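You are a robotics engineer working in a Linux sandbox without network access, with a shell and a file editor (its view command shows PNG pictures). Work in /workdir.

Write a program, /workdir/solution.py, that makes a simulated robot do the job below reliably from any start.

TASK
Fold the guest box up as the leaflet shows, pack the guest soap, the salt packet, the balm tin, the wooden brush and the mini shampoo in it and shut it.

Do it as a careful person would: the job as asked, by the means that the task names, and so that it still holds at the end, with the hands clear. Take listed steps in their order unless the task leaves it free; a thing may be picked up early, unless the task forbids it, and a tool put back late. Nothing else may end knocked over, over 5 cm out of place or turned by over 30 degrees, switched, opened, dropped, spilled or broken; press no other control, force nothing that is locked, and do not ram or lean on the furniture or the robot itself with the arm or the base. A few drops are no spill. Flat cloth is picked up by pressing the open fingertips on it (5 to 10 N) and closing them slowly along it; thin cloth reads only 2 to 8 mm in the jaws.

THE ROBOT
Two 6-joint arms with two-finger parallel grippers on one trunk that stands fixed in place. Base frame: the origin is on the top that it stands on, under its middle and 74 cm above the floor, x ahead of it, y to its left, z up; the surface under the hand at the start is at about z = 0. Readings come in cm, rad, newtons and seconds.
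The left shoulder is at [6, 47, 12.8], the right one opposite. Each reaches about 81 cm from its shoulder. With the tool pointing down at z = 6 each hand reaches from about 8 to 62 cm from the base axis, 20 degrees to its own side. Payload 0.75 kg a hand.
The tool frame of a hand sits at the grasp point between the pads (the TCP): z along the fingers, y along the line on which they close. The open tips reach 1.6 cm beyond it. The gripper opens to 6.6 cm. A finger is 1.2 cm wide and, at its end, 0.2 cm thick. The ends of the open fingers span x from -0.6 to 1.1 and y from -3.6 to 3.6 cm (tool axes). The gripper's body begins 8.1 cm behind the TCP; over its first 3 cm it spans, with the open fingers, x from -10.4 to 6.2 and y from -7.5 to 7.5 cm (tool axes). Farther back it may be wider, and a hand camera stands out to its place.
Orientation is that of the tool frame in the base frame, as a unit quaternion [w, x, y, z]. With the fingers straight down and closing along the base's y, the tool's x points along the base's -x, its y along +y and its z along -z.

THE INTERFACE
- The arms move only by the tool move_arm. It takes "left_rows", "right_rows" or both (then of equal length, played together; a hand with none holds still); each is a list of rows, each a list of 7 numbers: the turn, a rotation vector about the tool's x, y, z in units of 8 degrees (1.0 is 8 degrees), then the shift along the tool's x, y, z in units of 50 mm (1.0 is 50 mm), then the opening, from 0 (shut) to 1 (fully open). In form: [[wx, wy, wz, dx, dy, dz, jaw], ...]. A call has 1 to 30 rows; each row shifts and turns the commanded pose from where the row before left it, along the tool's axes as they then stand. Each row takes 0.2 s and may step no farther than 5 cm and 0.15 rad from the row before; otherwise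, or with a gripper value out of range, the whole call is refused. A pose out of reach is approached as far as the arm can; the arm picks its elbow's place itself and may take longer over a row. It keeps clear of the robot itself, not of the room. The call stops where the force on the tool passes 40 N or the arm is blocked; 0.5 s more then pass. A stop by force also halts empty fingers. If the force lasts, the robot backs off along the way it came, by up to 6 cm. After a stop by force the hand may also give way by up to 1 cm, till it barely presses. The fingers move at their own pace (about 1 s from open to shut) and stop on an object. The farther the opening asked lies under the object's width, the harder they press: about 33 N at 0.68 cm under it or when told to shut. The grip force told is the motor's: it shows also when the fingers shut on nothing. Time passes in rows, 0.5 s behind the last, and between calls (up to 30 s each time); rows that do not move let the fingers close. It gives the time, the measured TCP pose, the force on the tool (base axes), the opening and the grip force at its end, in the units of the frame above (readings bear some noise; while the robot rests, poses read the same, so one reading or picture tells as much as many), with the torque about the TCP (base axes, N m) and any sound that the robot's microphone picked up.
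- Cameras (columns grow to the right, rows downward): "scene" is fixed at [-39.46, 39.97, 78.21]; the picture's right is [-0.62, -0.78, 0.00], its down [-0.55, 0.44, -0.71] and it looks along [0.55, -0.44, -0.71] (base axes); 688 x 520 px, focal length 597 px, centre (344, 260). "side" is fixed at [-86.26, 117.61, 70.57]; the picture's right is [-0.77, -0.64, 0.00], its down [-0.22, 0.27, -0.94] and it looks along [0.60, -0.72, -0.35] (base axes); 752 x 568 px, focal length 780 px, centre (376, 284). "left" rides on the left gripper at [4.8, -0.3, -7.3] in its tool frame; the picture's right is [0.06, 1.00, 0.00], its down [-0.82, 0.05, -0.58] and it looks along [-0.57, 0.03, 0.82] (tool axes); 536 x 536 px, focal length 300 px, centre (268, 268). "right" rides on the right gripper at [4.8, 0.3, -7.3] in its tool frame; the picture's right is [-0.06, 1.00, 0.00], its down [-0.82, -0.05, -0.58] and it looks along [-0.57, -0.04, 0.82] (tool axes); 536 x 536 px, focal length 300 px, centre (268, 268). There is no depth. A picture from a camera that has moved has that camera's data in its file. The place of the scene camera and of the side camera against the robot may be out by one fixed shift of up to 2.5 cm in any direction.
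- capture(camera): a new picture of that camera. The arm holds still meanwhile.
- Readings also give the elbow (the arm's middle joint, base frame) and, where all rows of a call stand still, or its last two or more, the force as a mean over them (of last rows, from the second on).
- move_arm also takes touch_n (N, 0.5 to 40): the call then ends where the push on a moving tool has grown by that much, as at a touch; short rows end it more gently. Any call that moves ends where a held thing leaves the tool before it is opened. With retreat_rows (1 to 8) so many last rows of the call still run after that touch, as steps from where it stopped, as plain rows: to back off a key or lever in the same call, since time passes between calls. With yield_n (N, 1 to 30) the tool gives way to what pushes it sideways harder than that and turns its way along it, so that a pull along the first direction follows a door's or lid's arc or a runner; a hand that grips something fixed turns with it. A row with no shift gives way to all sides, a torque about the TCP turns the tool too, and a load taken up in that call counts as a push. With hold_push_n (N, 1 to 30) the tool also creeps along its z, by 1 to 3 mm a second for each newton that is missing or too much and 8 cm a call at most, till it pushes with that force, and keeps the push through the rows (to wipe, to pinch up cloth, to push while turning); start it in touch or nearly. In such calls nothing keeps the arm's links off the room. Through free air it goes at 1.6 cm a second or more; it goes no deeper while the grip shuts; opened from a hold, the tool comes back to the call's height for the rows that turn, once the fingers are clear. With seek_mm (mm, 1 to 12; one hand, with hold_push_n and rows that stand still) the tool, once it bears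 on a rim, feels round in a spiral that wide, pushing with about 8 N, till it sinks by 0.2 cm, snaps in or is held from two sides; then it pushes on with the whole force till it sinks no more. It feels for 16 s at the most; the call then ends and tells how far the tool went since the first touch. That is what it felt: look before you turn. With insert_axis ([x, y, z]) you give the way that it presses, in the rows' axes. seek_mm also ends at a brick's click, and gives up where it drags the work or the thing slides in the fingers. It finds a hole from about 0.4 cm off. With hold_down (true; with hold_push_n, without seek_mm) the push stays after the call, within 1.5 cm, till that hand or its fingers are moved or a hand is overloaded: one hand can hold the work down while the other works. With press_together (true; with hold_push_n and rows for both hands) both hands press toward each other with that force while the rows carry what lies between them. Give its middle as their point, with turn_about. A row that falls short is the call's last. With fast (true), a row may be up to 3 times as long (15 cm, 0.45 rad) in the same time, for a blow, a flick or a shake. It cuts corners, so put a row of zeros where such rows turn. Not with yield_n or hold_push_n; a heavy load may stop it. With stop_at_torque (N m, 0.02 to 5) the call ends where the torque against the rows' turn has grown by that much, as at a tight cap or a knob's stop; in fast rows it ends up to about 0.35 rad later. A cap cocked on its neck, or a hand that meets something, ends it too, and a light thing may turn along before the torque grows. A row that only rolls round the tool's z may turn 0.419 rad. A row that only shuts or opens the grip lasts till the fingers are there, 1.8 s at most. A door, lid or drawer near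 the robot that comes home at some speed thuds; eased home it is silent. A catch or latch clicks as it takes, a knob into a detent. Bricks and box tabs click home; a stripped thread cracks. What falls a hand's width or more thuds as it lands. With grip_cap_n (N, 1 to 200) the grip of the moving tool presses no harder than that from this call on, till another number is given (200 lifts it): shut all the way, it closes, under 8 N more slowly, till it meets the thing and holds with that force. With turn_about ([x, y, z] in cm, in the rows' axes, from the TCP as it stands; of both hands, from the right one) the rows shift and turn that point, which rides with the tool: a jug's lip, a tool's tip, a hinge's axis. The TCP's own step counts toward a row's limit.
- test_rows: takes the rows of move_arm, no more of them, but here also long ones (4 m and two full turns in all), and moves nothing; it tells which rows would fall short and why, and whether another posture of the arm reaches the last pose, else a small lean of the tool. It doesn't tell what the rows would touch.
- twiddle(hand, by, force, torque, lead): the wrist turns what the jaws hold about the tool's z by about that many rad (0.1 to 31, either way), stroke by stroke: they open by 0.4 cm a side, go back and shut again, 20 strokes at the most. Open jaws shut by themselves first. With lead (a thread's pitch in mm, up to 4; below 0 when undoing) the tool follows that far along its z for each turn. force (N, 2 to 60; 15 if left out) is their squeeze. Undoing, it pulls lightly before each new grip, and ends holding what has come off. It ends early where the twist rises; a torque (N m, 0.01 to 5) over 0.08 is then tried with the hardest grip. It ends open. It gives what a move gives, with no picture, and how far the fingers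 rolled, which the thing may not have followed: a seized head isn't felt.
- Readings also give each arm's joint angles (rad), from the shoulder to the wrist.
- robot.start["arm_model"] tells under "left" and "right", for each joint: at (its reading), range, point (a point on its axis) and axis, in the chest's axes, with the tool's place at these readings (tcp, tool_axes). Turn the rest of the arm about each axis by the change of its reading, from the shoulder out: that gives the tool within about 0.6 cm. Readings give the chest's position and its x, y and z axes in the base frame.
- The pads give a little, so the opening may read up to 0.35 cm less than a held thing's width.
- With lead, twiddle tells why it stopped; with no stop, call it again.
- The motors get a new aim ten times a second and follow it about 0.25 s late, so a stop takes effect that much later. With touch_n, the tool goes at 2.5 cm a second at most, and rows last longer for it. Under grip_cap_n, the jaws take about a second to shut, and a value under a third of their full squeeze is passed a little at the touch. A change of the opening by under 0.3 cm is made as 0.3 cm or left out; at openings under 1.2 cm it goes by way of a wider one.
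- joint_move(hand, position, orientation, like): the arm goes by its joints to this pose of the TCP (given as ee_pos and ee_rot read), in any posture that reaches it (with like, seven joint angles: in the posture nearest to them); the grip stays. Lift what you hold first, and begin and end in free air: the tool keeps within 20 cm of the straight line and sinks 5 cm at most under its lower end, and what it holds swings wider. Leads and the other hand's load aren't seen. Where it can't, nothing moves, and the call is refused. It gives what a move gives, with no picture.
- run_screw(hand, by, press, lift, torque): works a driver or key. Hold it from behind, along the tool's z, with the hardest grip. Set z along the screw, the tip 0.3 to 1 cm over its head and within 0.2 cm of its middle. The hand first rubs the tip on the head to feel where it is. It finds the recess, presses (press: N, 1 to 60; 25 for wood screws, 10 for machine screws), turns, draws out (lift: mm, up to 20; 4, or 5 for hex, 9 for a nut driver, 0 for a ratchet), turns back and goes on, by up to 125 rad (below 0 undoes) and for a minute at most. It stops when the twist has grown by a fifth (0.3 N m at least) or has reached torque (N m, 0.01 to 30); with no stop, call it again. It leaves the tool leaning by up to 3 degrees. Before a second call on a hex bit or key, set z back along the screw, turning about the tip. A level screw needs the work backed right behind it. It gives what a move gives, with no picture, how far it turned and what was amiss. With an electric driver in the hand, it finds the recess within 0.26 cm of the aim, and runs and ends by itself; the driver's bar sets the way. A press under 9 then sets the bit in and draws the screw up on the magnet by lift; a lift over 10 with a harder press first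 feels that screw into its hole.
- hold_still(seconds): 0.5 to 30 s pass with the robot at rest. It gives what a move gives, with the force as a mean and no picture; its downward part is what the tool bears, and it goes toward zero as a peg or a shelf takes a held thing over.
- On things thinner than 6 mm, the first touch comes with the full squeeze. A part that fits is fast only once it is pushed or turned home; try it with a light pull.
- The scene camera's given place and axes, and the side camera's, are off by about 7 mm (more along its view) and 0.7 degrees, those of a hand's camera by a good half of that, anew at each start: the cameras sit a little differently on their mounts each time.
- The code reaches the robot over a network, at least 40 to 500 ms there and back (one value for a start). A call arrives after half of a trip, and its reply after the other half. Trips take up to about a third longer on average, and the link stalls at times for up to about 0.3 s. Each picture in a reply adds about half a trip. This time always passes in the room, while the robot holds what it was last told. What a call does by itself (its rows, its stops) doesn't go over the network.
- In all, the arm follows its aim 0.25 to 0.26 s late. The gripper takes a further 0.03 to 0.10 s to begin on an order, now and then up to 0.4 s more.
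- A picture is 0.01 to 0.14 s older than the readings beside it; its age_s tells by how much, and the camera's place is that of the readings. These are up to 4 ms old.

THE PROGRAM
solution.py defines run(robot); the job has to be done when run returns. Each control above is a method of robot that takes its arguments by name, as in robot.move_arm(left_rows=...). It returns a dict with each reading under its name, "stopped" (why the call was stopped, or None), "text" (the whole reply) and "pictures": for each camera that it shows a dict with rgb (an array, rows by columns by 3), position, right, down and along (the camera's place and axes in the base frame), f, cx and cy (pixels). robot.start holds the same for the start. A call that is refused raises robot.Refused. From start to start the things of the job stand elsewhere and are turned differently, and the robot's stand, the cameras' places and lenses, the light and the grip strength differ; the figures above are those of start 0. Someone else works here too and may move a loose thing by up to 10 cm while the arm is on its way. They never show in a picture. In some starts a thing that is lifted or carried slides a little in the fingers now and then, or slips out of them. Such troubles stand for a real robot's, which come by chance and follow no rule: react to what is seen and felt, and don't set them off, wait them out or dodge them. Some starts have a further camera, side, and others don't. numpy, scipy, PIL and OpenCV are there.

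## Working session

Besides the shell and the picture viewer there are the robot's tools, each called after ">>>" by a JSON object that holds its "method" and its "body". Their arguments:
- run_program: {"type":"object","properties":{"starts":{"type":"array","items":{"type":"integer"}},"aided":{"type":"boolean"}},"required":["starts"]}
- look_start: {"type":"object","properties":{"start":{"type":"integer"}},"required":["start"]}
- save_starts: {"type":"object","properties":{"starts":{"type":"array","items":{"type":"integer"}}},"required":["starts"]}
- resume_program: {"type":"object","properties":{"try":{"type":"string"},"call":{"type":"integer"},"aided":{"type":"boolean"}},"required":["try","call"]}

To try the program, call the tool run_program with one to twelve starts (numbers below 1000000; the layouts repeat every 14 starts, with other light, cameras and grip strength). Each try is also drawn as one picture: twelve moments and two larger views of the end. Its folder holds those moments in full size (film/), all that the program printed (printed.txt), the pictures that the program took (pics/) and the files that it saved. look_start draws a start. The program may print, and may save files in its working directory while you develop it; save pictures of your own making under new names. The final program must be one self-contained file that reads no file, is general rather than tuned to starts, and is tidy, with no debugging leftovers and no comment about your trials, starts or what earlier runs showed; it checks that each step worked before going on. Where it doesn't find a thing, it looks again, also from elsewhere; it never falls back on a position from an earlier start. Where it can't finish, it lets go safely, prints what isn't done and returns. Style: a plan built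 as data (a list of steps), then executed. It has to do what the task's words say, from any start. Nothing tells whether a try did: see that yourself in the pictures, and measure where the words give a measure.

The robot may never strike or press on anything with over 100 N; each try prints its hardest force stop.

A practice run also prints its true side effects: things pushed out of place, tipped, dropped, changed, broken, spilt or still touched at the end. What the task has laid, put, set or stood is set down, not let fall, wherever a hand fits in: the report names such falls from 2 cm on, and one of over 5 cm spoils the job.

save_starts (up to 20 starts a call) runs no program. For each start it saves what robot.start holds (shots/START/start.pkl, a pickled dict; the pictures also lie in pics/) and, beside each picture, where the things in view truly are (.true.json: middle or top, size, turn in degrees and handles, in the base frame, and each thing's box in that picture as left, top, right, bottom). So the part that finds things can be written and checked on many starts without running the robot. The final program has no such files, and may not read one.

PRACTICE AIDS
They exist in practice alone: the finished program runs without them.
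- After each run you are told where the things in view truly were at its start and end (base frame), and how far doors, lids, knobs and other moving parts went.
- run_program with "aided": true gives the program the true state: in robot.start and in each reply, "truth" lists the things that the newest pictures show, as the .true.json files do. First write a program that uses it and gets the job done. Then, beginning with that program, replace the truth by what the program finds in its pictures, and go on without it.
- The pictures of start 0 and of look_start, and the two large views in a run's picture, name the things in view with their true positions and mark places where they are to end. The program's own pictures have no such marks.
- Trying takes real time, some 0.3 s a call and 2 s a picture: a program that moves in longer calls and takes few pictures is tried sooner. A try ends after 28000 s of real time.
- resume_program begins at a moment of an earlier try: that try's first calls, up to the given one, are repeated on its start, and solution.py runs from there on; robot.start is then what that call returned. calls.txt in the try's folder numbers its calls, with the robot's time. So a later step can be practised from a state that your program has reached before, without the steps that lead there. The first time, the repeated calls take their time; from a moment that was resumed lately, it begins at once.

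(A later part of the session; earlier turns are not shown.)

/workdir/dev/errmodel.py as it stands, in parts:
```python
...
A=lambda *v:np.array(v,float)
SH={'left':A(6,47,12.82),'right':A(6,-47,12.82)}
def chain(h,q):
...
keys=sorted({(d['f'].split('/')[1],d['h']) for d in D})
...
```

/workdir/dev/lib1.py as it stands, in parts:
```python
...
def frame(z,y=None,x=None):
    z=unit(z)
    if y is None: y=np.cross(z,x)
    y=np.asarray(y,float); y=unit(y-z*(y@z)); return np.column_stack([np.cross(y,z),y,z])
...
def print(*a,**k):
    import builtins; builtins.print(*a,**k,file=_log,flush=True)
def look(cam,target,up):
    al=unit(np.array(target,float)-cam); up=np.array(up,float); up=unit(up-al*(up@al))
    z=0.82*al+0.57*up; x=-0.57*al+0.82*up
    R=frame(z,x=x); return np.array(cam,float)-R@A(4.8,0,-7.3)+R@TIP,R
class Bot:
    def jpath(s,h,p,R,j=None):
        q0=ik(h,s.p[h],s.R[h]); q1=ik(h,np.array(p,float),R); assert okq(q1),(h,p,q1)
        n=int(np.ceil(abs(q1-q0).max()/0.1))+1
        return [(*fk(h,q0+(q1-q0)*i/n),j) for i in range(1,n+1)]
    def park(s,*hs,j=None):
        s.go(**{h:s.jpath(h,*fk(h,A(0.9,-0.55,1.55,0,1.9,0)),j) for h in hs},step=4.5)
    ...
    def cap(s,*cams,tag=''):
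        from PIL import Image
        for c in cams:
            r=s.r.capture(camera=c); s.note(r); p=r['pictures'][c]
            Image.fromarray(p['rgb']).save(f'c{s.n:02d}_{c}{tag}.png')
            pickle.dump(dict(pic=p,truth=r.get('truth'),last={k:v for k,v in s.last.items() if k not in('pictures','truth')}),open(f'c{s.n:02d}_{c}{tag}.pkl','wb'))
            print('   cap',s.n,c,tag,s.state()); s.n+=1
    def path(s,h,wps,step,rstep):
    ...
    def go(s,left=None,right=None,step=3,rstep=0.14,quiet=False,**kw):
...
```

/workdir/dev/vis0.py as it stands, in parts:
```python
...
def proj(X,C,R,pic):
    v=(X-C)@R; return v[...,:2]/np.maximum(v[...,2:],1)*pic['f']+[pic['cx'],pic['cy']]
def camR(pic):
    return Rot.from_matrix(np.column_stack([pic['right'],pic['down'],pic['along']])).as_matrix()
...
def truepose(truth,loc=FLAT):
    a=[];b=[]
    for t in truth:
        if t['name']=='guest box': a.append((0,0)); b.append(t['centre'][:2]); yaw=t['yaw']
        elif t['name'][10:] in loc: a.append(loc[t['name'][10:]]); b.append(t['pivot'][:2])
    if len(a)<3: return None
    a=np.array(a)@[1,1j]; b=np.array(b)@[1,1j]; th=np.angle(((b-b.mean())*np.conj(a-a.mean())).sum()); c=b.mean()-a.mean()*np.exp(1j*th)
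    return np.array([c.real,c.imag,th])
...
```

```bash
cd /workdir; cat > dev/errmodel2.py <<'EOF'
import sys; sys.path.insert(0,'dev')
from errmodel import *
def ik(h,p,R):
    w=p-20*R[:,2]-SH[h]
    az=np.arctan2(w[1],w[0]); r=np.hypot(w[0],w[1]); d=np.linalg.norm(w); L1=np.hypot(30,5.955);L2=30
    a=np.arccos((L1*L1+d*d-L2*L2)/(2*L1*d)); e=np.arctan2(w[2],r)
    el1=e+a; elb=L1*A(np.cos(el1),np.sin(el1)); el2=np.arctan2(w[2]-elb[1],r-elb[0])
    q2=np.arctan2(30,5.955)-el1; q3=np.pi/2-q2-el2
    M=Rot.from_euler('ZY',[az,-el2]).as_matrix().T@np.column_stack([R[:,2],R[:,1],-R[:,0]])
    return A(az,q2,q3,*Rot.from_matrix(M).as_euler('XYX'))
for d in D:
    q=d['last'][d['h']+'_ee_rot']; T=Rot.from_quat([*q[1:],q[0]]).as_matrix(); p=A(*d['last'][d['h']+'_ee_pos'])
    d['mp']=T.T@(d['pic']['position']-p); d['mR']=T.T@camR(d['pic']); d['q2']=ik(d['h'],p,T)
for k in range(len(keys)):
    E=[d for d in D if d['k']==k]
    mp=np.mean([d['mp'] for d in E],0); mR=Rot.from_matrix([d['mR'] for d in E]).mean()
    print(keys[k],mp.round(3).tolist(),np.std([d['mp'] for d in E],0),mR.as_rotvec().round(4).tolist(),np.degrees(np.mean([d['q2']-d['qq'] for d in E],0)),np.degrees(np.std([d['q2']-d['qq'] for d in E],0)))
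    for d in E:
        d['mp'],d['mR']=mp,mR.as_matrix(); T=camR(d['pic'])@d['mR'].T; d['qq']=ik(d['h'],d['pic']['position']-T@mp,T)
def model(d,y):
    dq=np.radians(y[:6]+y[12:18]*d['tau']+y[18:24]*np.tanh(d['tau']/0.05)+y[31:37]*(d['qq']-[np.sign(d['qq'][0])*1.2,0,1.5,0,1.4,0]))
    p,T,_=chain(d['h'],d['qq']+dq)
    G=Rot.from_rotvec(np.radians(y[24:27])).as_matrix(); p=G@p+y[27:30]; T=G@T
    return p,T,p+T@(d['mp']+y[6:9]),T@Rot.from_rotvec(np.radians(y[9:12])).as_matrix()@d['mR']
for name,sig in dict(base=np.r_[[2]*6,[.3]*3,[.3]*3,[1e-4]*12,[1]*6,[1e-5]*8],basef=np.r_[[2]*6,[.3]*3,[.3]*3,[1e-4]*12,[1]*6,.03,[1e-4]*6,.05],all=np.r_[[2]*6,[.3]*3,[.3]*3,[2]*6,[1]*6,[1]*6,.03,[1]*6,.05]).items():
  print(name)
  for k in range(len(keys)):
    E=[d for d in D if d['k']==k]
    def f(y):
        r=[y/sig*2]
        for d in E:
            uv=(proj(d['X'],*model(d,y)[2:],d['pic'])-268)/300; uv=uv*(1+y[30]+y[37]*(uv**2).sum(1))[:,None]*300+268
            r.append(((uv-d['E'][d['ok']])*d['n'][d['ok']]).sum(1))
        return np.concatenate(r)
    s=least_squares(f,np.zeros(len(sig)),x_scale=sig); y=s.x
    print(keys[k][0][9:],keys[k][1],'rms %.2f'%np.std(s.fun),'off',y[:6],'mount',y[6:12],'base',y[24:30],'f %.3f k %.3f'%(y[30],y[37]))
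    if name=='all': print('     flex',y[12:18],'play',y[18:24],'scale',y[31:37])
EOF
time python3 dev/errmodel2.py | tail -n +8
```

```text
('005_start11', 'left') [4.821, -0.343, -7.36] [0.1  0.11 0.05] [-0.4902, -0.4622, 1.4589] [ 0.03  0.01 -0.01  0.01  0.02 -0.04] [0.03 0.05 0.08 0.07 0.09 0.06]
('005_start11', 'right') [4.787, 0.29, -7.311] [0.02 0.02 0.02] [-0.4697, -0.4985, 1.5736] [-0.01  0.01 -0.01 -0.01 -0.    0.01] [0.05 0.05 0.05 0.05 0.05 0.06]
('005_start7', 'left') [4.687, -0.256, -7.238] [0.07 0.08 0.05] [-0.4897, -0.4614, 1.4587] [ 0.   -0.04  0.03  0.02 -0.02 -0.03] [0.04 0.04 0.02 0.06 0.05 0.06]
('005_start7', 'right') [4.899, 0.284, -7.267] [0.03 0.02 0.03] [-0.4685, -0.4984, 1.5738] [-0.   -0.01 -0.   -0.02 -0.02  0.04] [0.03 0.04 0.07 0.07 0.07 0.05]
('005_start8', 'left') [4.818, -0.322, -7.346] [0.07 0.08 0.05] [-0.4902, -0.4617, 1.4605] [-0.   -0.03  0.06  0.01 -0.02 -0.05] [0.05 0.05 0.07 0.07 0.06 0.08]
('005_start8', 'right') [4.772, 0.284, -7.332] [0.02 0.02 0.02] [-0.4693, -0.4976, 1.5762] [ 0.01  0.02 -0.01  0.01  0.02 -0.01] [0.03 0.04 0.07 0.06 0.06 0.07]
base
11 left rms 0.36 off [-0.21  0.25 -0.65 -0.43 -0.9   3.41] mount [ 0.71 -0.18  0.11  0.11 -0.07  0.09] base [-0.06  0.1   0.35 -0.49  0.01 -0.14] f -0.000 k -0.000
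11 right rms 0.38 off [ 0.58 -0.51 -0.38 -0.78 -2.67  0.57] mount [ 0.74 -0.13 -0.66 -0.38  0.01  0.03] base [-0.37  0.56 -0.56 -0.88  0.17 -0.26] f -0.000 k -0.000
7 left rms 0.45 off [-1.22  0.51 -0.8   5.49  2.19  0.7 ] mount [ 0.68  0.24 -0.9  -0.03  0.16 -0.01] base [ 0.26 -0.15 -0.3  -0.09 -0.58 -0.43] f 0.000 k -0.000
7 right rms 0.41 off [ 0.3  -0.02  0.75 -1.9   1.15 -1.72] mount [-1.06 -0.13  0.42 -0.32 -0.02 -0.03] base [ 0.13 -0.22  0.41  0.41  0.07  0.16] f 0.000 k -0.000
8 left rms 0.36 off [ 0.29 -0.15  0.49 -1.27 -0.98 -0.48] mount [ 0.01 -0.52  0.14  0.13 -0.3   0.03] base [-0.04 -0.23  0.18 -0.12  0.12 -0.07] f 0.000 k 0.000
8 right rms 0.41 off [ 0.57  0.19  0.38 -1.47 -1.13  2.97] mount [-0.44  0.59  0.33 -0.13 -0.13  0.02] base [ 0.   -0.38  0.03 -0.15  0.1  -0.07] f 0.000 k -0.000
basef
11 left rms 0.35 off [-0.2   0.13 -0.61 -0.44 -0.91  3.41] mount [ 0.67 -0.17  0.17  0.11 -0.07  0.09] base [ 0.05  0.09  0.35 -0.49  0.02 -0.2 ] f -0.001 k -0.002
11 right rms 0.38 off [ 0.59 -0.5  -0.38 -0.78 -2.67  0.57] mount [ 0.72 -0.13 -0.64 -0.39  0.02  0.03] base [-0.36  0.55 -0.55 -0.88  0.17 -0.27] f -0.002 k -0.000
7 left rms 0.45 off [-1.24  0.5  -0.79  5.51  2.18  0.68] mount [ 0.68  0.24 -0.9  -0.02  0.16 -0.01] base [ 0.28 -0.13 -0.31 -0.08 -0.58 -0.4 ] f 0.002 k -0.003
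7 right rms 0.41 off [ 0.3   0.01  0.74 -1.91  1.14 -1.72] mount [-1.03 -0.13  0.39 -0.32 -0.03 -0.03] base [ 0.15 -0.2   0.42  0.41  0.06  0.2 ] f 0.003 k -0.001
8 left rms 0.34 off [ 0.29  0.06  0.41 -1.24 -0.97 -0.46] mount [ 0.1  -0.52  0.04  0.15 -0.33  0.03] base [-0.24 -0.19  0.19 -0.13  0.12  0.07] f 0.006 k -0.000
8 right rms 0.40 off [ 0.56  0.24  0.35 -1.47 -1.14  2.97] mount [-0.4   0.59  0.28 -0.13 -0.15  0.02] base [ 0.01 -0.38  0.02 -0.15  0.08 -0.01] f 0.004 k -0.001
all
11 left rms 0.30 off [-0.22 -0.08 -0.03 -0.44 -1.07  3.4 ] mount [ 0.59 -0.17  0.18  0.12  0.02  0.09] base [ 0.1   0.13  0.32 -0.47 -0.11 -0.25] f -0.005 k -0.001
     flex [ 0.   -0.01 -0.04  0.14  0.02  0.04] play [-0.   -0.02 -0.01 -0.02 -0.01  0.07] scale [-0.2  -0.1  -0.29 -0.03 -0.11 -0.03]
11 right rms 0.36 off [ 0.59 -0.11 -0.51 -0.74 -2.67  0.63] mount [ 0.69 -0.14 -0.51 -0.39  0.03  0.03] base [-0.03  0.43 -0.51 -0.83  0.23  0.05] f -0.003 k -0.000
     flex [-0.   -0.01  0.08 -0.62  0.16  0.03] play [-0.   -0.03 -0.13  0.   -0.    0.09] scale [ 0.    0.12 -0.   -0.5   0.03  0.02]
7 left rms 0.40 off [-1.25  0.63 -0.41  5.43  2.07  0.65] mount [ 0.67  0.23 -0.91 -0.02  0.14 -0.01] base [ 0.21 -0.26 -0.37 -0.03 -0.74 -0.51] f -0.004 k -0.002
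     flex [-0.   -0.09  0.03  0.27 -0.16 -0.08] play [-0.    0.16 -0.1   0.   -0.03 -0.07] scale [-0.17  0.23 -0.29  0.09 -0.14  0.  ]
7 right rms 0.35 off [ 0.29 -0.21  0.45 -1.94  1.25 -1.73] mount [-1.   -0.14  0.33 -0.32 -0.02 -0.03] base [ 0.23 -0.1   0.41  0.39  0.16  0.24] f 0.005 k 0.000
     flex [-0.    0.03  0.09  0.2  -0.39 -0.04] play [-0.   -0.05  0.11 -0.03  0.22  0.02] scale [-0.08 -0.07 -0.05 -0.02  0.26  0.02]
8 left rms 0.31 off [ 0.26 -0.08 -0.15 -1.22 -1.05 -0.45] mount [ 0.09 -0.52  0.04  0.15 -0.25  0.03] base [-0.05 -0.14  0.19 -0.14  0.14 -0.03] f 0.006 k 0.001
     flex [ 0.   -0.02  0.19 -0.12 -0.13 -0.  ] play [ 0.   -0.02 -0.04  0.06  0.02  0.04] scale [-0.1   0.05 -0.06 -0.04 -0.05 -0.  ]
8 right rms 0.31 off [ 0.54  0.16  0.46 -1.54 -1.11  2.92] mount [-0.34  0.58  0.14 -0.16 -0.15  0.02] base [ 0.21 -0.36  0.01 -0.17  0.22  0.01] f 0.005 k 0.001
     flex [-0.    0.01 -0.02 -0.57  0.32  0.02] play [ 0.    0.04  0.11  0.07 -0.07  0.03] scale [-0.02 -0.11 -0.14 -0.16  0.1  -0.01]
real	0m45.971s
user	0m55.425s
sys	0m0.145s
```

```bash
cd /workdir; cat > tmp/o.py <<'EOF'
import sys; sys.path.insert(0,'dev')
from vis0 import *
ims=[]
for f in ['c04_left','c10_left','c02_scene']:
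    d=pickle.load(open(f'runs/003_start0/{f}.pkl','rb')); pic=d['pic']; pose=truepose(d['truth'])
    im=np.ascontiguousarray(np.clip((pic['rgb'][...,::-1]/255.)**0.55*255,0,255).astype('u1'))
    B=Rot.from_rotvec([0,0,pose[2]]).as_matrix()
    for a,b in [((-9.6,9.15),(9.6,9.15)),((-9.6,-9.15),(-9.6,14.5)),((9.6,-9.15),(9.6,14.5)),((-9.6,14.5),(9.6,14.5)),((-9.6,-9.15),(9.6,-9.15))]:
        X=np.linspace([*a,.3],[*b,.3],30)@B.T+[*pose[:2],0]
        for p in proj(X,pic['position'],camR(pic),pic): cv2.circle(im,(int(p[0]),int(p[1])),1,(0,255,0),-1)
    if 'scene' in f: im=cv2.resize(im[130:398,250:518],None,fx=2,fy=2,interpolation=cv2.INTER_CUBIC)
    ims.append(im)
cv2.imwrite('tmp/a.png',np.hstack(ims))
EOF
python3 tmp/o.py
```

```text
(no output)
```

View /workdir/tmp/a.png

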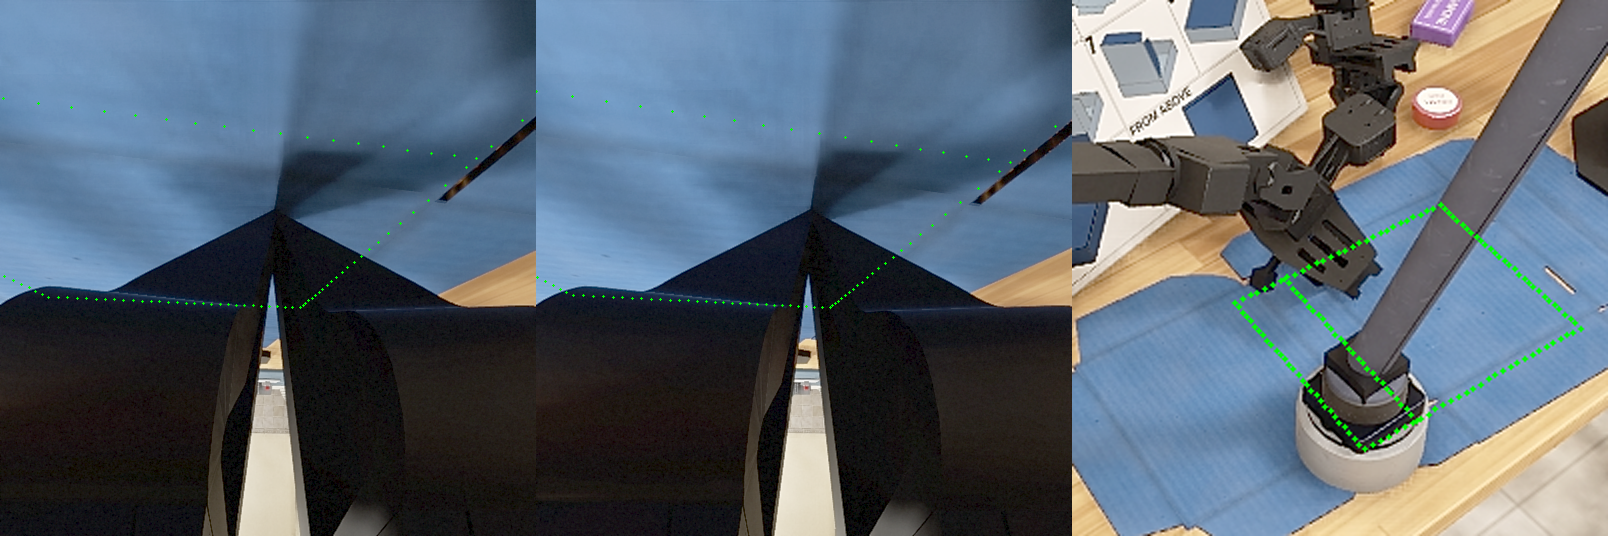

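```bash
cd /workdir; cat dev/lib1.py > solution.py; cat >> solution.py <<'EOF'
def run(robot):
    b=Bot(robot)
    b.park(*H)
    p,R=look(A(20,14,24),A(20,-14,22),[0,0,-1]); print(p,R,ik('left',p,R))
    p,R=look(A(20,14,24),A(20,-14,22),[0,0,-1])
    b.go(left=b.jpath('left',p,R),step=4.5)
    for x,j in(([1,0,0],1),([0,-1,0],1),([0,-1,0],0),([-1,0,0],0)):
        b.go(right=b.jpath('right',[20,-14,13],frame([0,0,-1],x=x),j)+[(None,)]*3,step=4.5)
        b.cap('left')
    b.cap('scene','side')
EOF
```

```text
(no output)
```

>>> {"method": "run_program", "body": {"starts": [8], "aided": true}}

```text
start 8: the program ran to its end; ended at 26 s after 12 calls; force stops 0; side effects: none; picture: runs/006_start8/film.png
truly, at the start (base frame, cm): guest box middle [11.7, -19.9, 0.2], turned 18.0 degrees; guest soap middle [25.7, -52.0, 1.1], turned 41.0 degrees; guest box inside top [11.6, -19.8, 0.3], turned 18.0 degrees; salt packet middle [42.1, 23.6, 1.1], turned -76.0 degrees; balm tin middle [38.0, -42.8, 1.0], turned 179.0 degrees; wooden brush middle [33.6, 18.9, 1.1], turned 145.0 degrees; mini shampoo middle [8.3, 25.2, 1.1], turned -71.0 degrees; pocket tissue pack middle [54.0, 37.0, 5.3], turned -98.0 degrees; guest box right front ear middle [27.0, -27.3, 0.2], turned to -0.0 degrees (shut 90.0, open 0.0); bath salts jar middle [55.0, -54.0, 5.5], turned -90.0 degrees; guest box inner wall middle [17.2, -36.8, 0.2], turned to -0.0 degrees (shut 90.0, open 0.0); guest box wall top middle [16.3, -34.0, 0.2], turned to -0.0 degrees (shut 90.0, open 0.0); guest box front wall middle [15.4, -31.2, 0.2], turned to -0.0 degrees (shut 90.0, open 0.0); guest box leaflet middle [48.9, -8.4, 13.3], turned -86.0 degrees; guest box right side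 middle [23.4, -16.1, 0.2], turned to 0.0 degrees (shut 90.0, open 0.0); bubble bath bottle middle [56.0, -64.0, 11.5], turned -104.0 degrees
truly, at the end (base frame, cm): guest box middle [11.7, -19.9, 0.2], turned 18.0 degrees; guest soap middle [25.7, -52.0, 1.1], turned 41.0 degrees; guest box inside top [11.6, -19.8, 0.3], turned 18.0 degrees; salt packet middle [42.1, 23.6, 1.1], turned -76.0 degrees; balm tin middle [38.0, -42.8, 1.0], turned 179.0 degrees; wooden brush middle [33.6, 18.9, 1.1], turned 145.0 degrees; mini shampoo middle [8.3, 25.2, 1.1], turned -71.0 degrees; guest box right side middle [23.4, -16.1, 0.2], turned to 0.0 degrees (shut 90.0, open 0.0); guest box right back ear middle [19.7, -4.9, 0.2], turned to 0.0 degrees (shut 90.0, open 0.0); guest box back wall middle [8.0, -8.7, 0.2], turned to -0.0 degrees (shut 90.0, open 0.0); guest box right front ear middle [27.0, -27.3, 0.2], turned to -0.0 degrees (shut 90.0, open 0.0); guest box front wall middle [15.4, -31.2, 0.2], turned to -0.0 degrees (shut 90.0, open 0.0); guest box right lid wing middle [15.1, 5.9, 0.2], turned to 0.0 degrees (shut 90.0, open 0.0); guest box wall top middle [16.3, -34.0, 0.2], turned to -0.0 degrees (shut 90.0, open 0.0); guest box lid middle [4.5, 2.1, 0.2], turned to 0.0 degrees (shut 90.0, open 0.0); guest box left side middle [0.0, -23.8, 0.2], turned to 0.0 degrees (shut 90.0, open 0.0)
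truly, parts that move: guest box right front ear turns from 90 (shut) to 0 (open) degrees: -0 at the start, -0 to -0 on the way, -0 at the end; guest box inner wall turns from 90 (shut) to 0 (open) degrees: -0 at the start, -0 to -0 on the way, -0 at the end; guest box wall top turns from 90 (shut) to 0 (open) degrees: -0 at the start, -0 to -0 on the way, -0 at the end; guest box front wall turns from 90 (shut) to 0 (open) degrees: -0 at the start, -0 to -0 on the way, -0 at the end; guest box right side turns from 90 (shut) to 0 (open) degrees: 0 at the start, 0 to 0 on the way, 0 at the end; guest box left front ear turns from 90 (shut) to 0 (open) degrees: -0 at the start, -0 to -0 on the way, -0 at the end; guest box left side turns from 90 (shut) to 0 (open) degrees: 0 at the start, 0 to 0 on the way, 0 at the end; guest box right lid wing turns from 90 (shut) to 0 (open) degrees: 0 at the start, 0 to 0 on the way, 0 at the end
```

```bash
cd /workdir; cat > tmp/o.py <<'EOF'
import sys; sys.path.insert(0,'dev')
from vis0 import *
ims=[]
for k in range(4):
    d=pickle.load(open(f'runs/006_start8/c0{k}_left.pkl','rb')); pic=d['pic']
    q=d['last']['right_ee_rot']; T=Rot.from_quat([*q[1:],q[0]]).as_matrix(); p=np.array(d['last']['right_ee_pos'])
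    im=np.ascontiguousarray(np.clip((pic['rgb'][...,::-1]/255.)**0.5*255,0,255).astype('u1'))
    s=28; a=np.arange(-14*s,14*s)/s; z=np.arange(-22*s,4*s)/s; AA,ZZ=np.meshgrid(a,z)
    ax=T[:,0] if k in(0,3) else T[:,1]
    uv=(proj(p+AA[...,None]*ax+ZZ[...,None]*T[:,2],pic['position'],camR(pic),pic)-.5).astype('f4')
    o=cv2.remap(im,uv[...,0],uv[...,1],cv2.INTER_CUBIC)
    for x in range(-10,11,5):
        for y in range(-20,1,5): cv2.drawMarker(o,(int((x+14)*s),int((22+y)*s)),(0,255,0),0,10)
    ims.append(o)
cv2.imwrite('tmp/a.png',np.vstack([np.hstack(ims[:2]),np.hstack(ims[:1:-1])]))
EOF
python3 tmp/o.py
```

```text
(no output)
```

View /workdir/tmp/a.png

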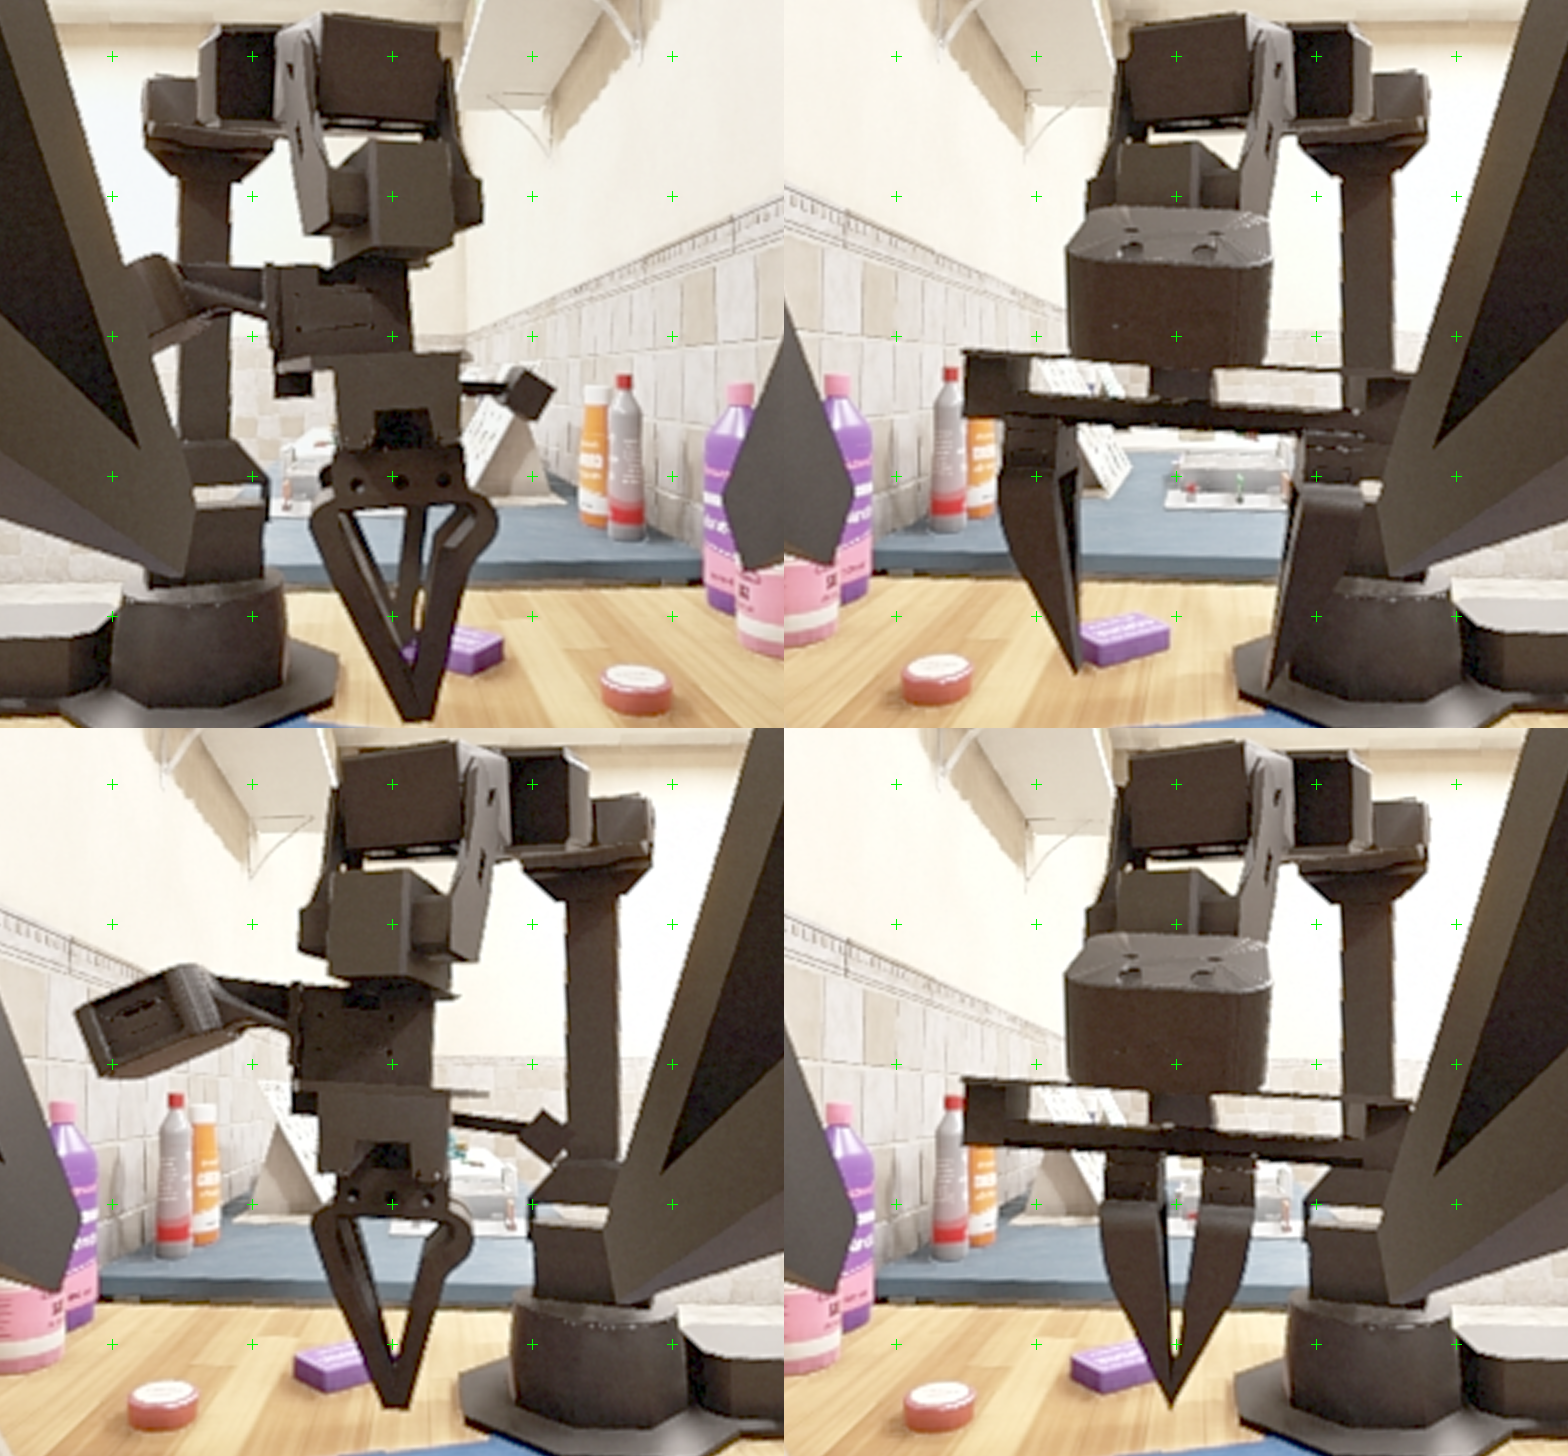

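```bash
cd /workdir; cat > tmp/o.py <<'EOF'
import sys; sys.path.insert(0,'dev')
from vis0 import *
M={('11','left'):([4.821,-0.343,-7.36],[-0.4902,-0.4622,1.4589],[0.71,-0.18,0.11,0.11,-0.07,0.09]),
('11','right'):([4.787,0.29,-7.311],[-0.4697,-0.4985,1.5736],[0.74,-0.13,-0.66,-0.38,0.01,0.03]),
('7','left'):([4.687,-0.256,-7.238],[-0.4897,-0.4614,1.4587],[0.68,0.24,-0.9,-0.03,0.16,-0.01]),
('7','right'):([4.899,0.284,-7.267],[-0.4685,-0.4984,1.5738],[-1.06,-0.13,0.42,-0.32,-0.02,-0.03]),
('8','left'):([4.818,-0.322,-7.346],[-0.4902,-0.4617,1.4605],[0.01,-0.52,0.14,0.13,-0.3,0.03]),
('8','right'):([4.772,0.284,-7.332],[-0.4693,-0.4976,1.5762],[-0.44,0.59,0.33,-0.13,-0.13,0.02])}
ims=[]
for (s,h),(mp,mr,y) in M.items():
    P=[pickle.load(open(f,'rb'))['pic'] for f in sorted(glob.glob(f'runs/005_start{s}/c*_{h}.pkl'))]
    im=np.max([p['rgb'] for p in P[:5]],0)
    C=np.array(mp)+y[:3]; R=(Rot.from_rotvec(np.radians(y[3:]))*Rot.from_rotvec(mr)).as_matrix()
    o=cv2.resize(im[170:290,130:410,::-1],None,fx=3,fy=3,interpolation=cv2.INTER_CUBIC)
    for p in proj(np.array([(x,yy,1.6) for x in(-.15,.85) for yy in(-3.3,3.3)]),C,R,P[0]): cv2.drawMarker(o,(int((p[0]-130)*3),int((p[1]-170)*3)),(0,0,255),0,10)
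    ims.append(o)
cv2.imwrite('tmp/a.png',np.vstack([np.hstack(ims[i:i+2]) for i in(0,2,4)]))
EOF
python3 tmp/o.py
```

```text
(no output)
```

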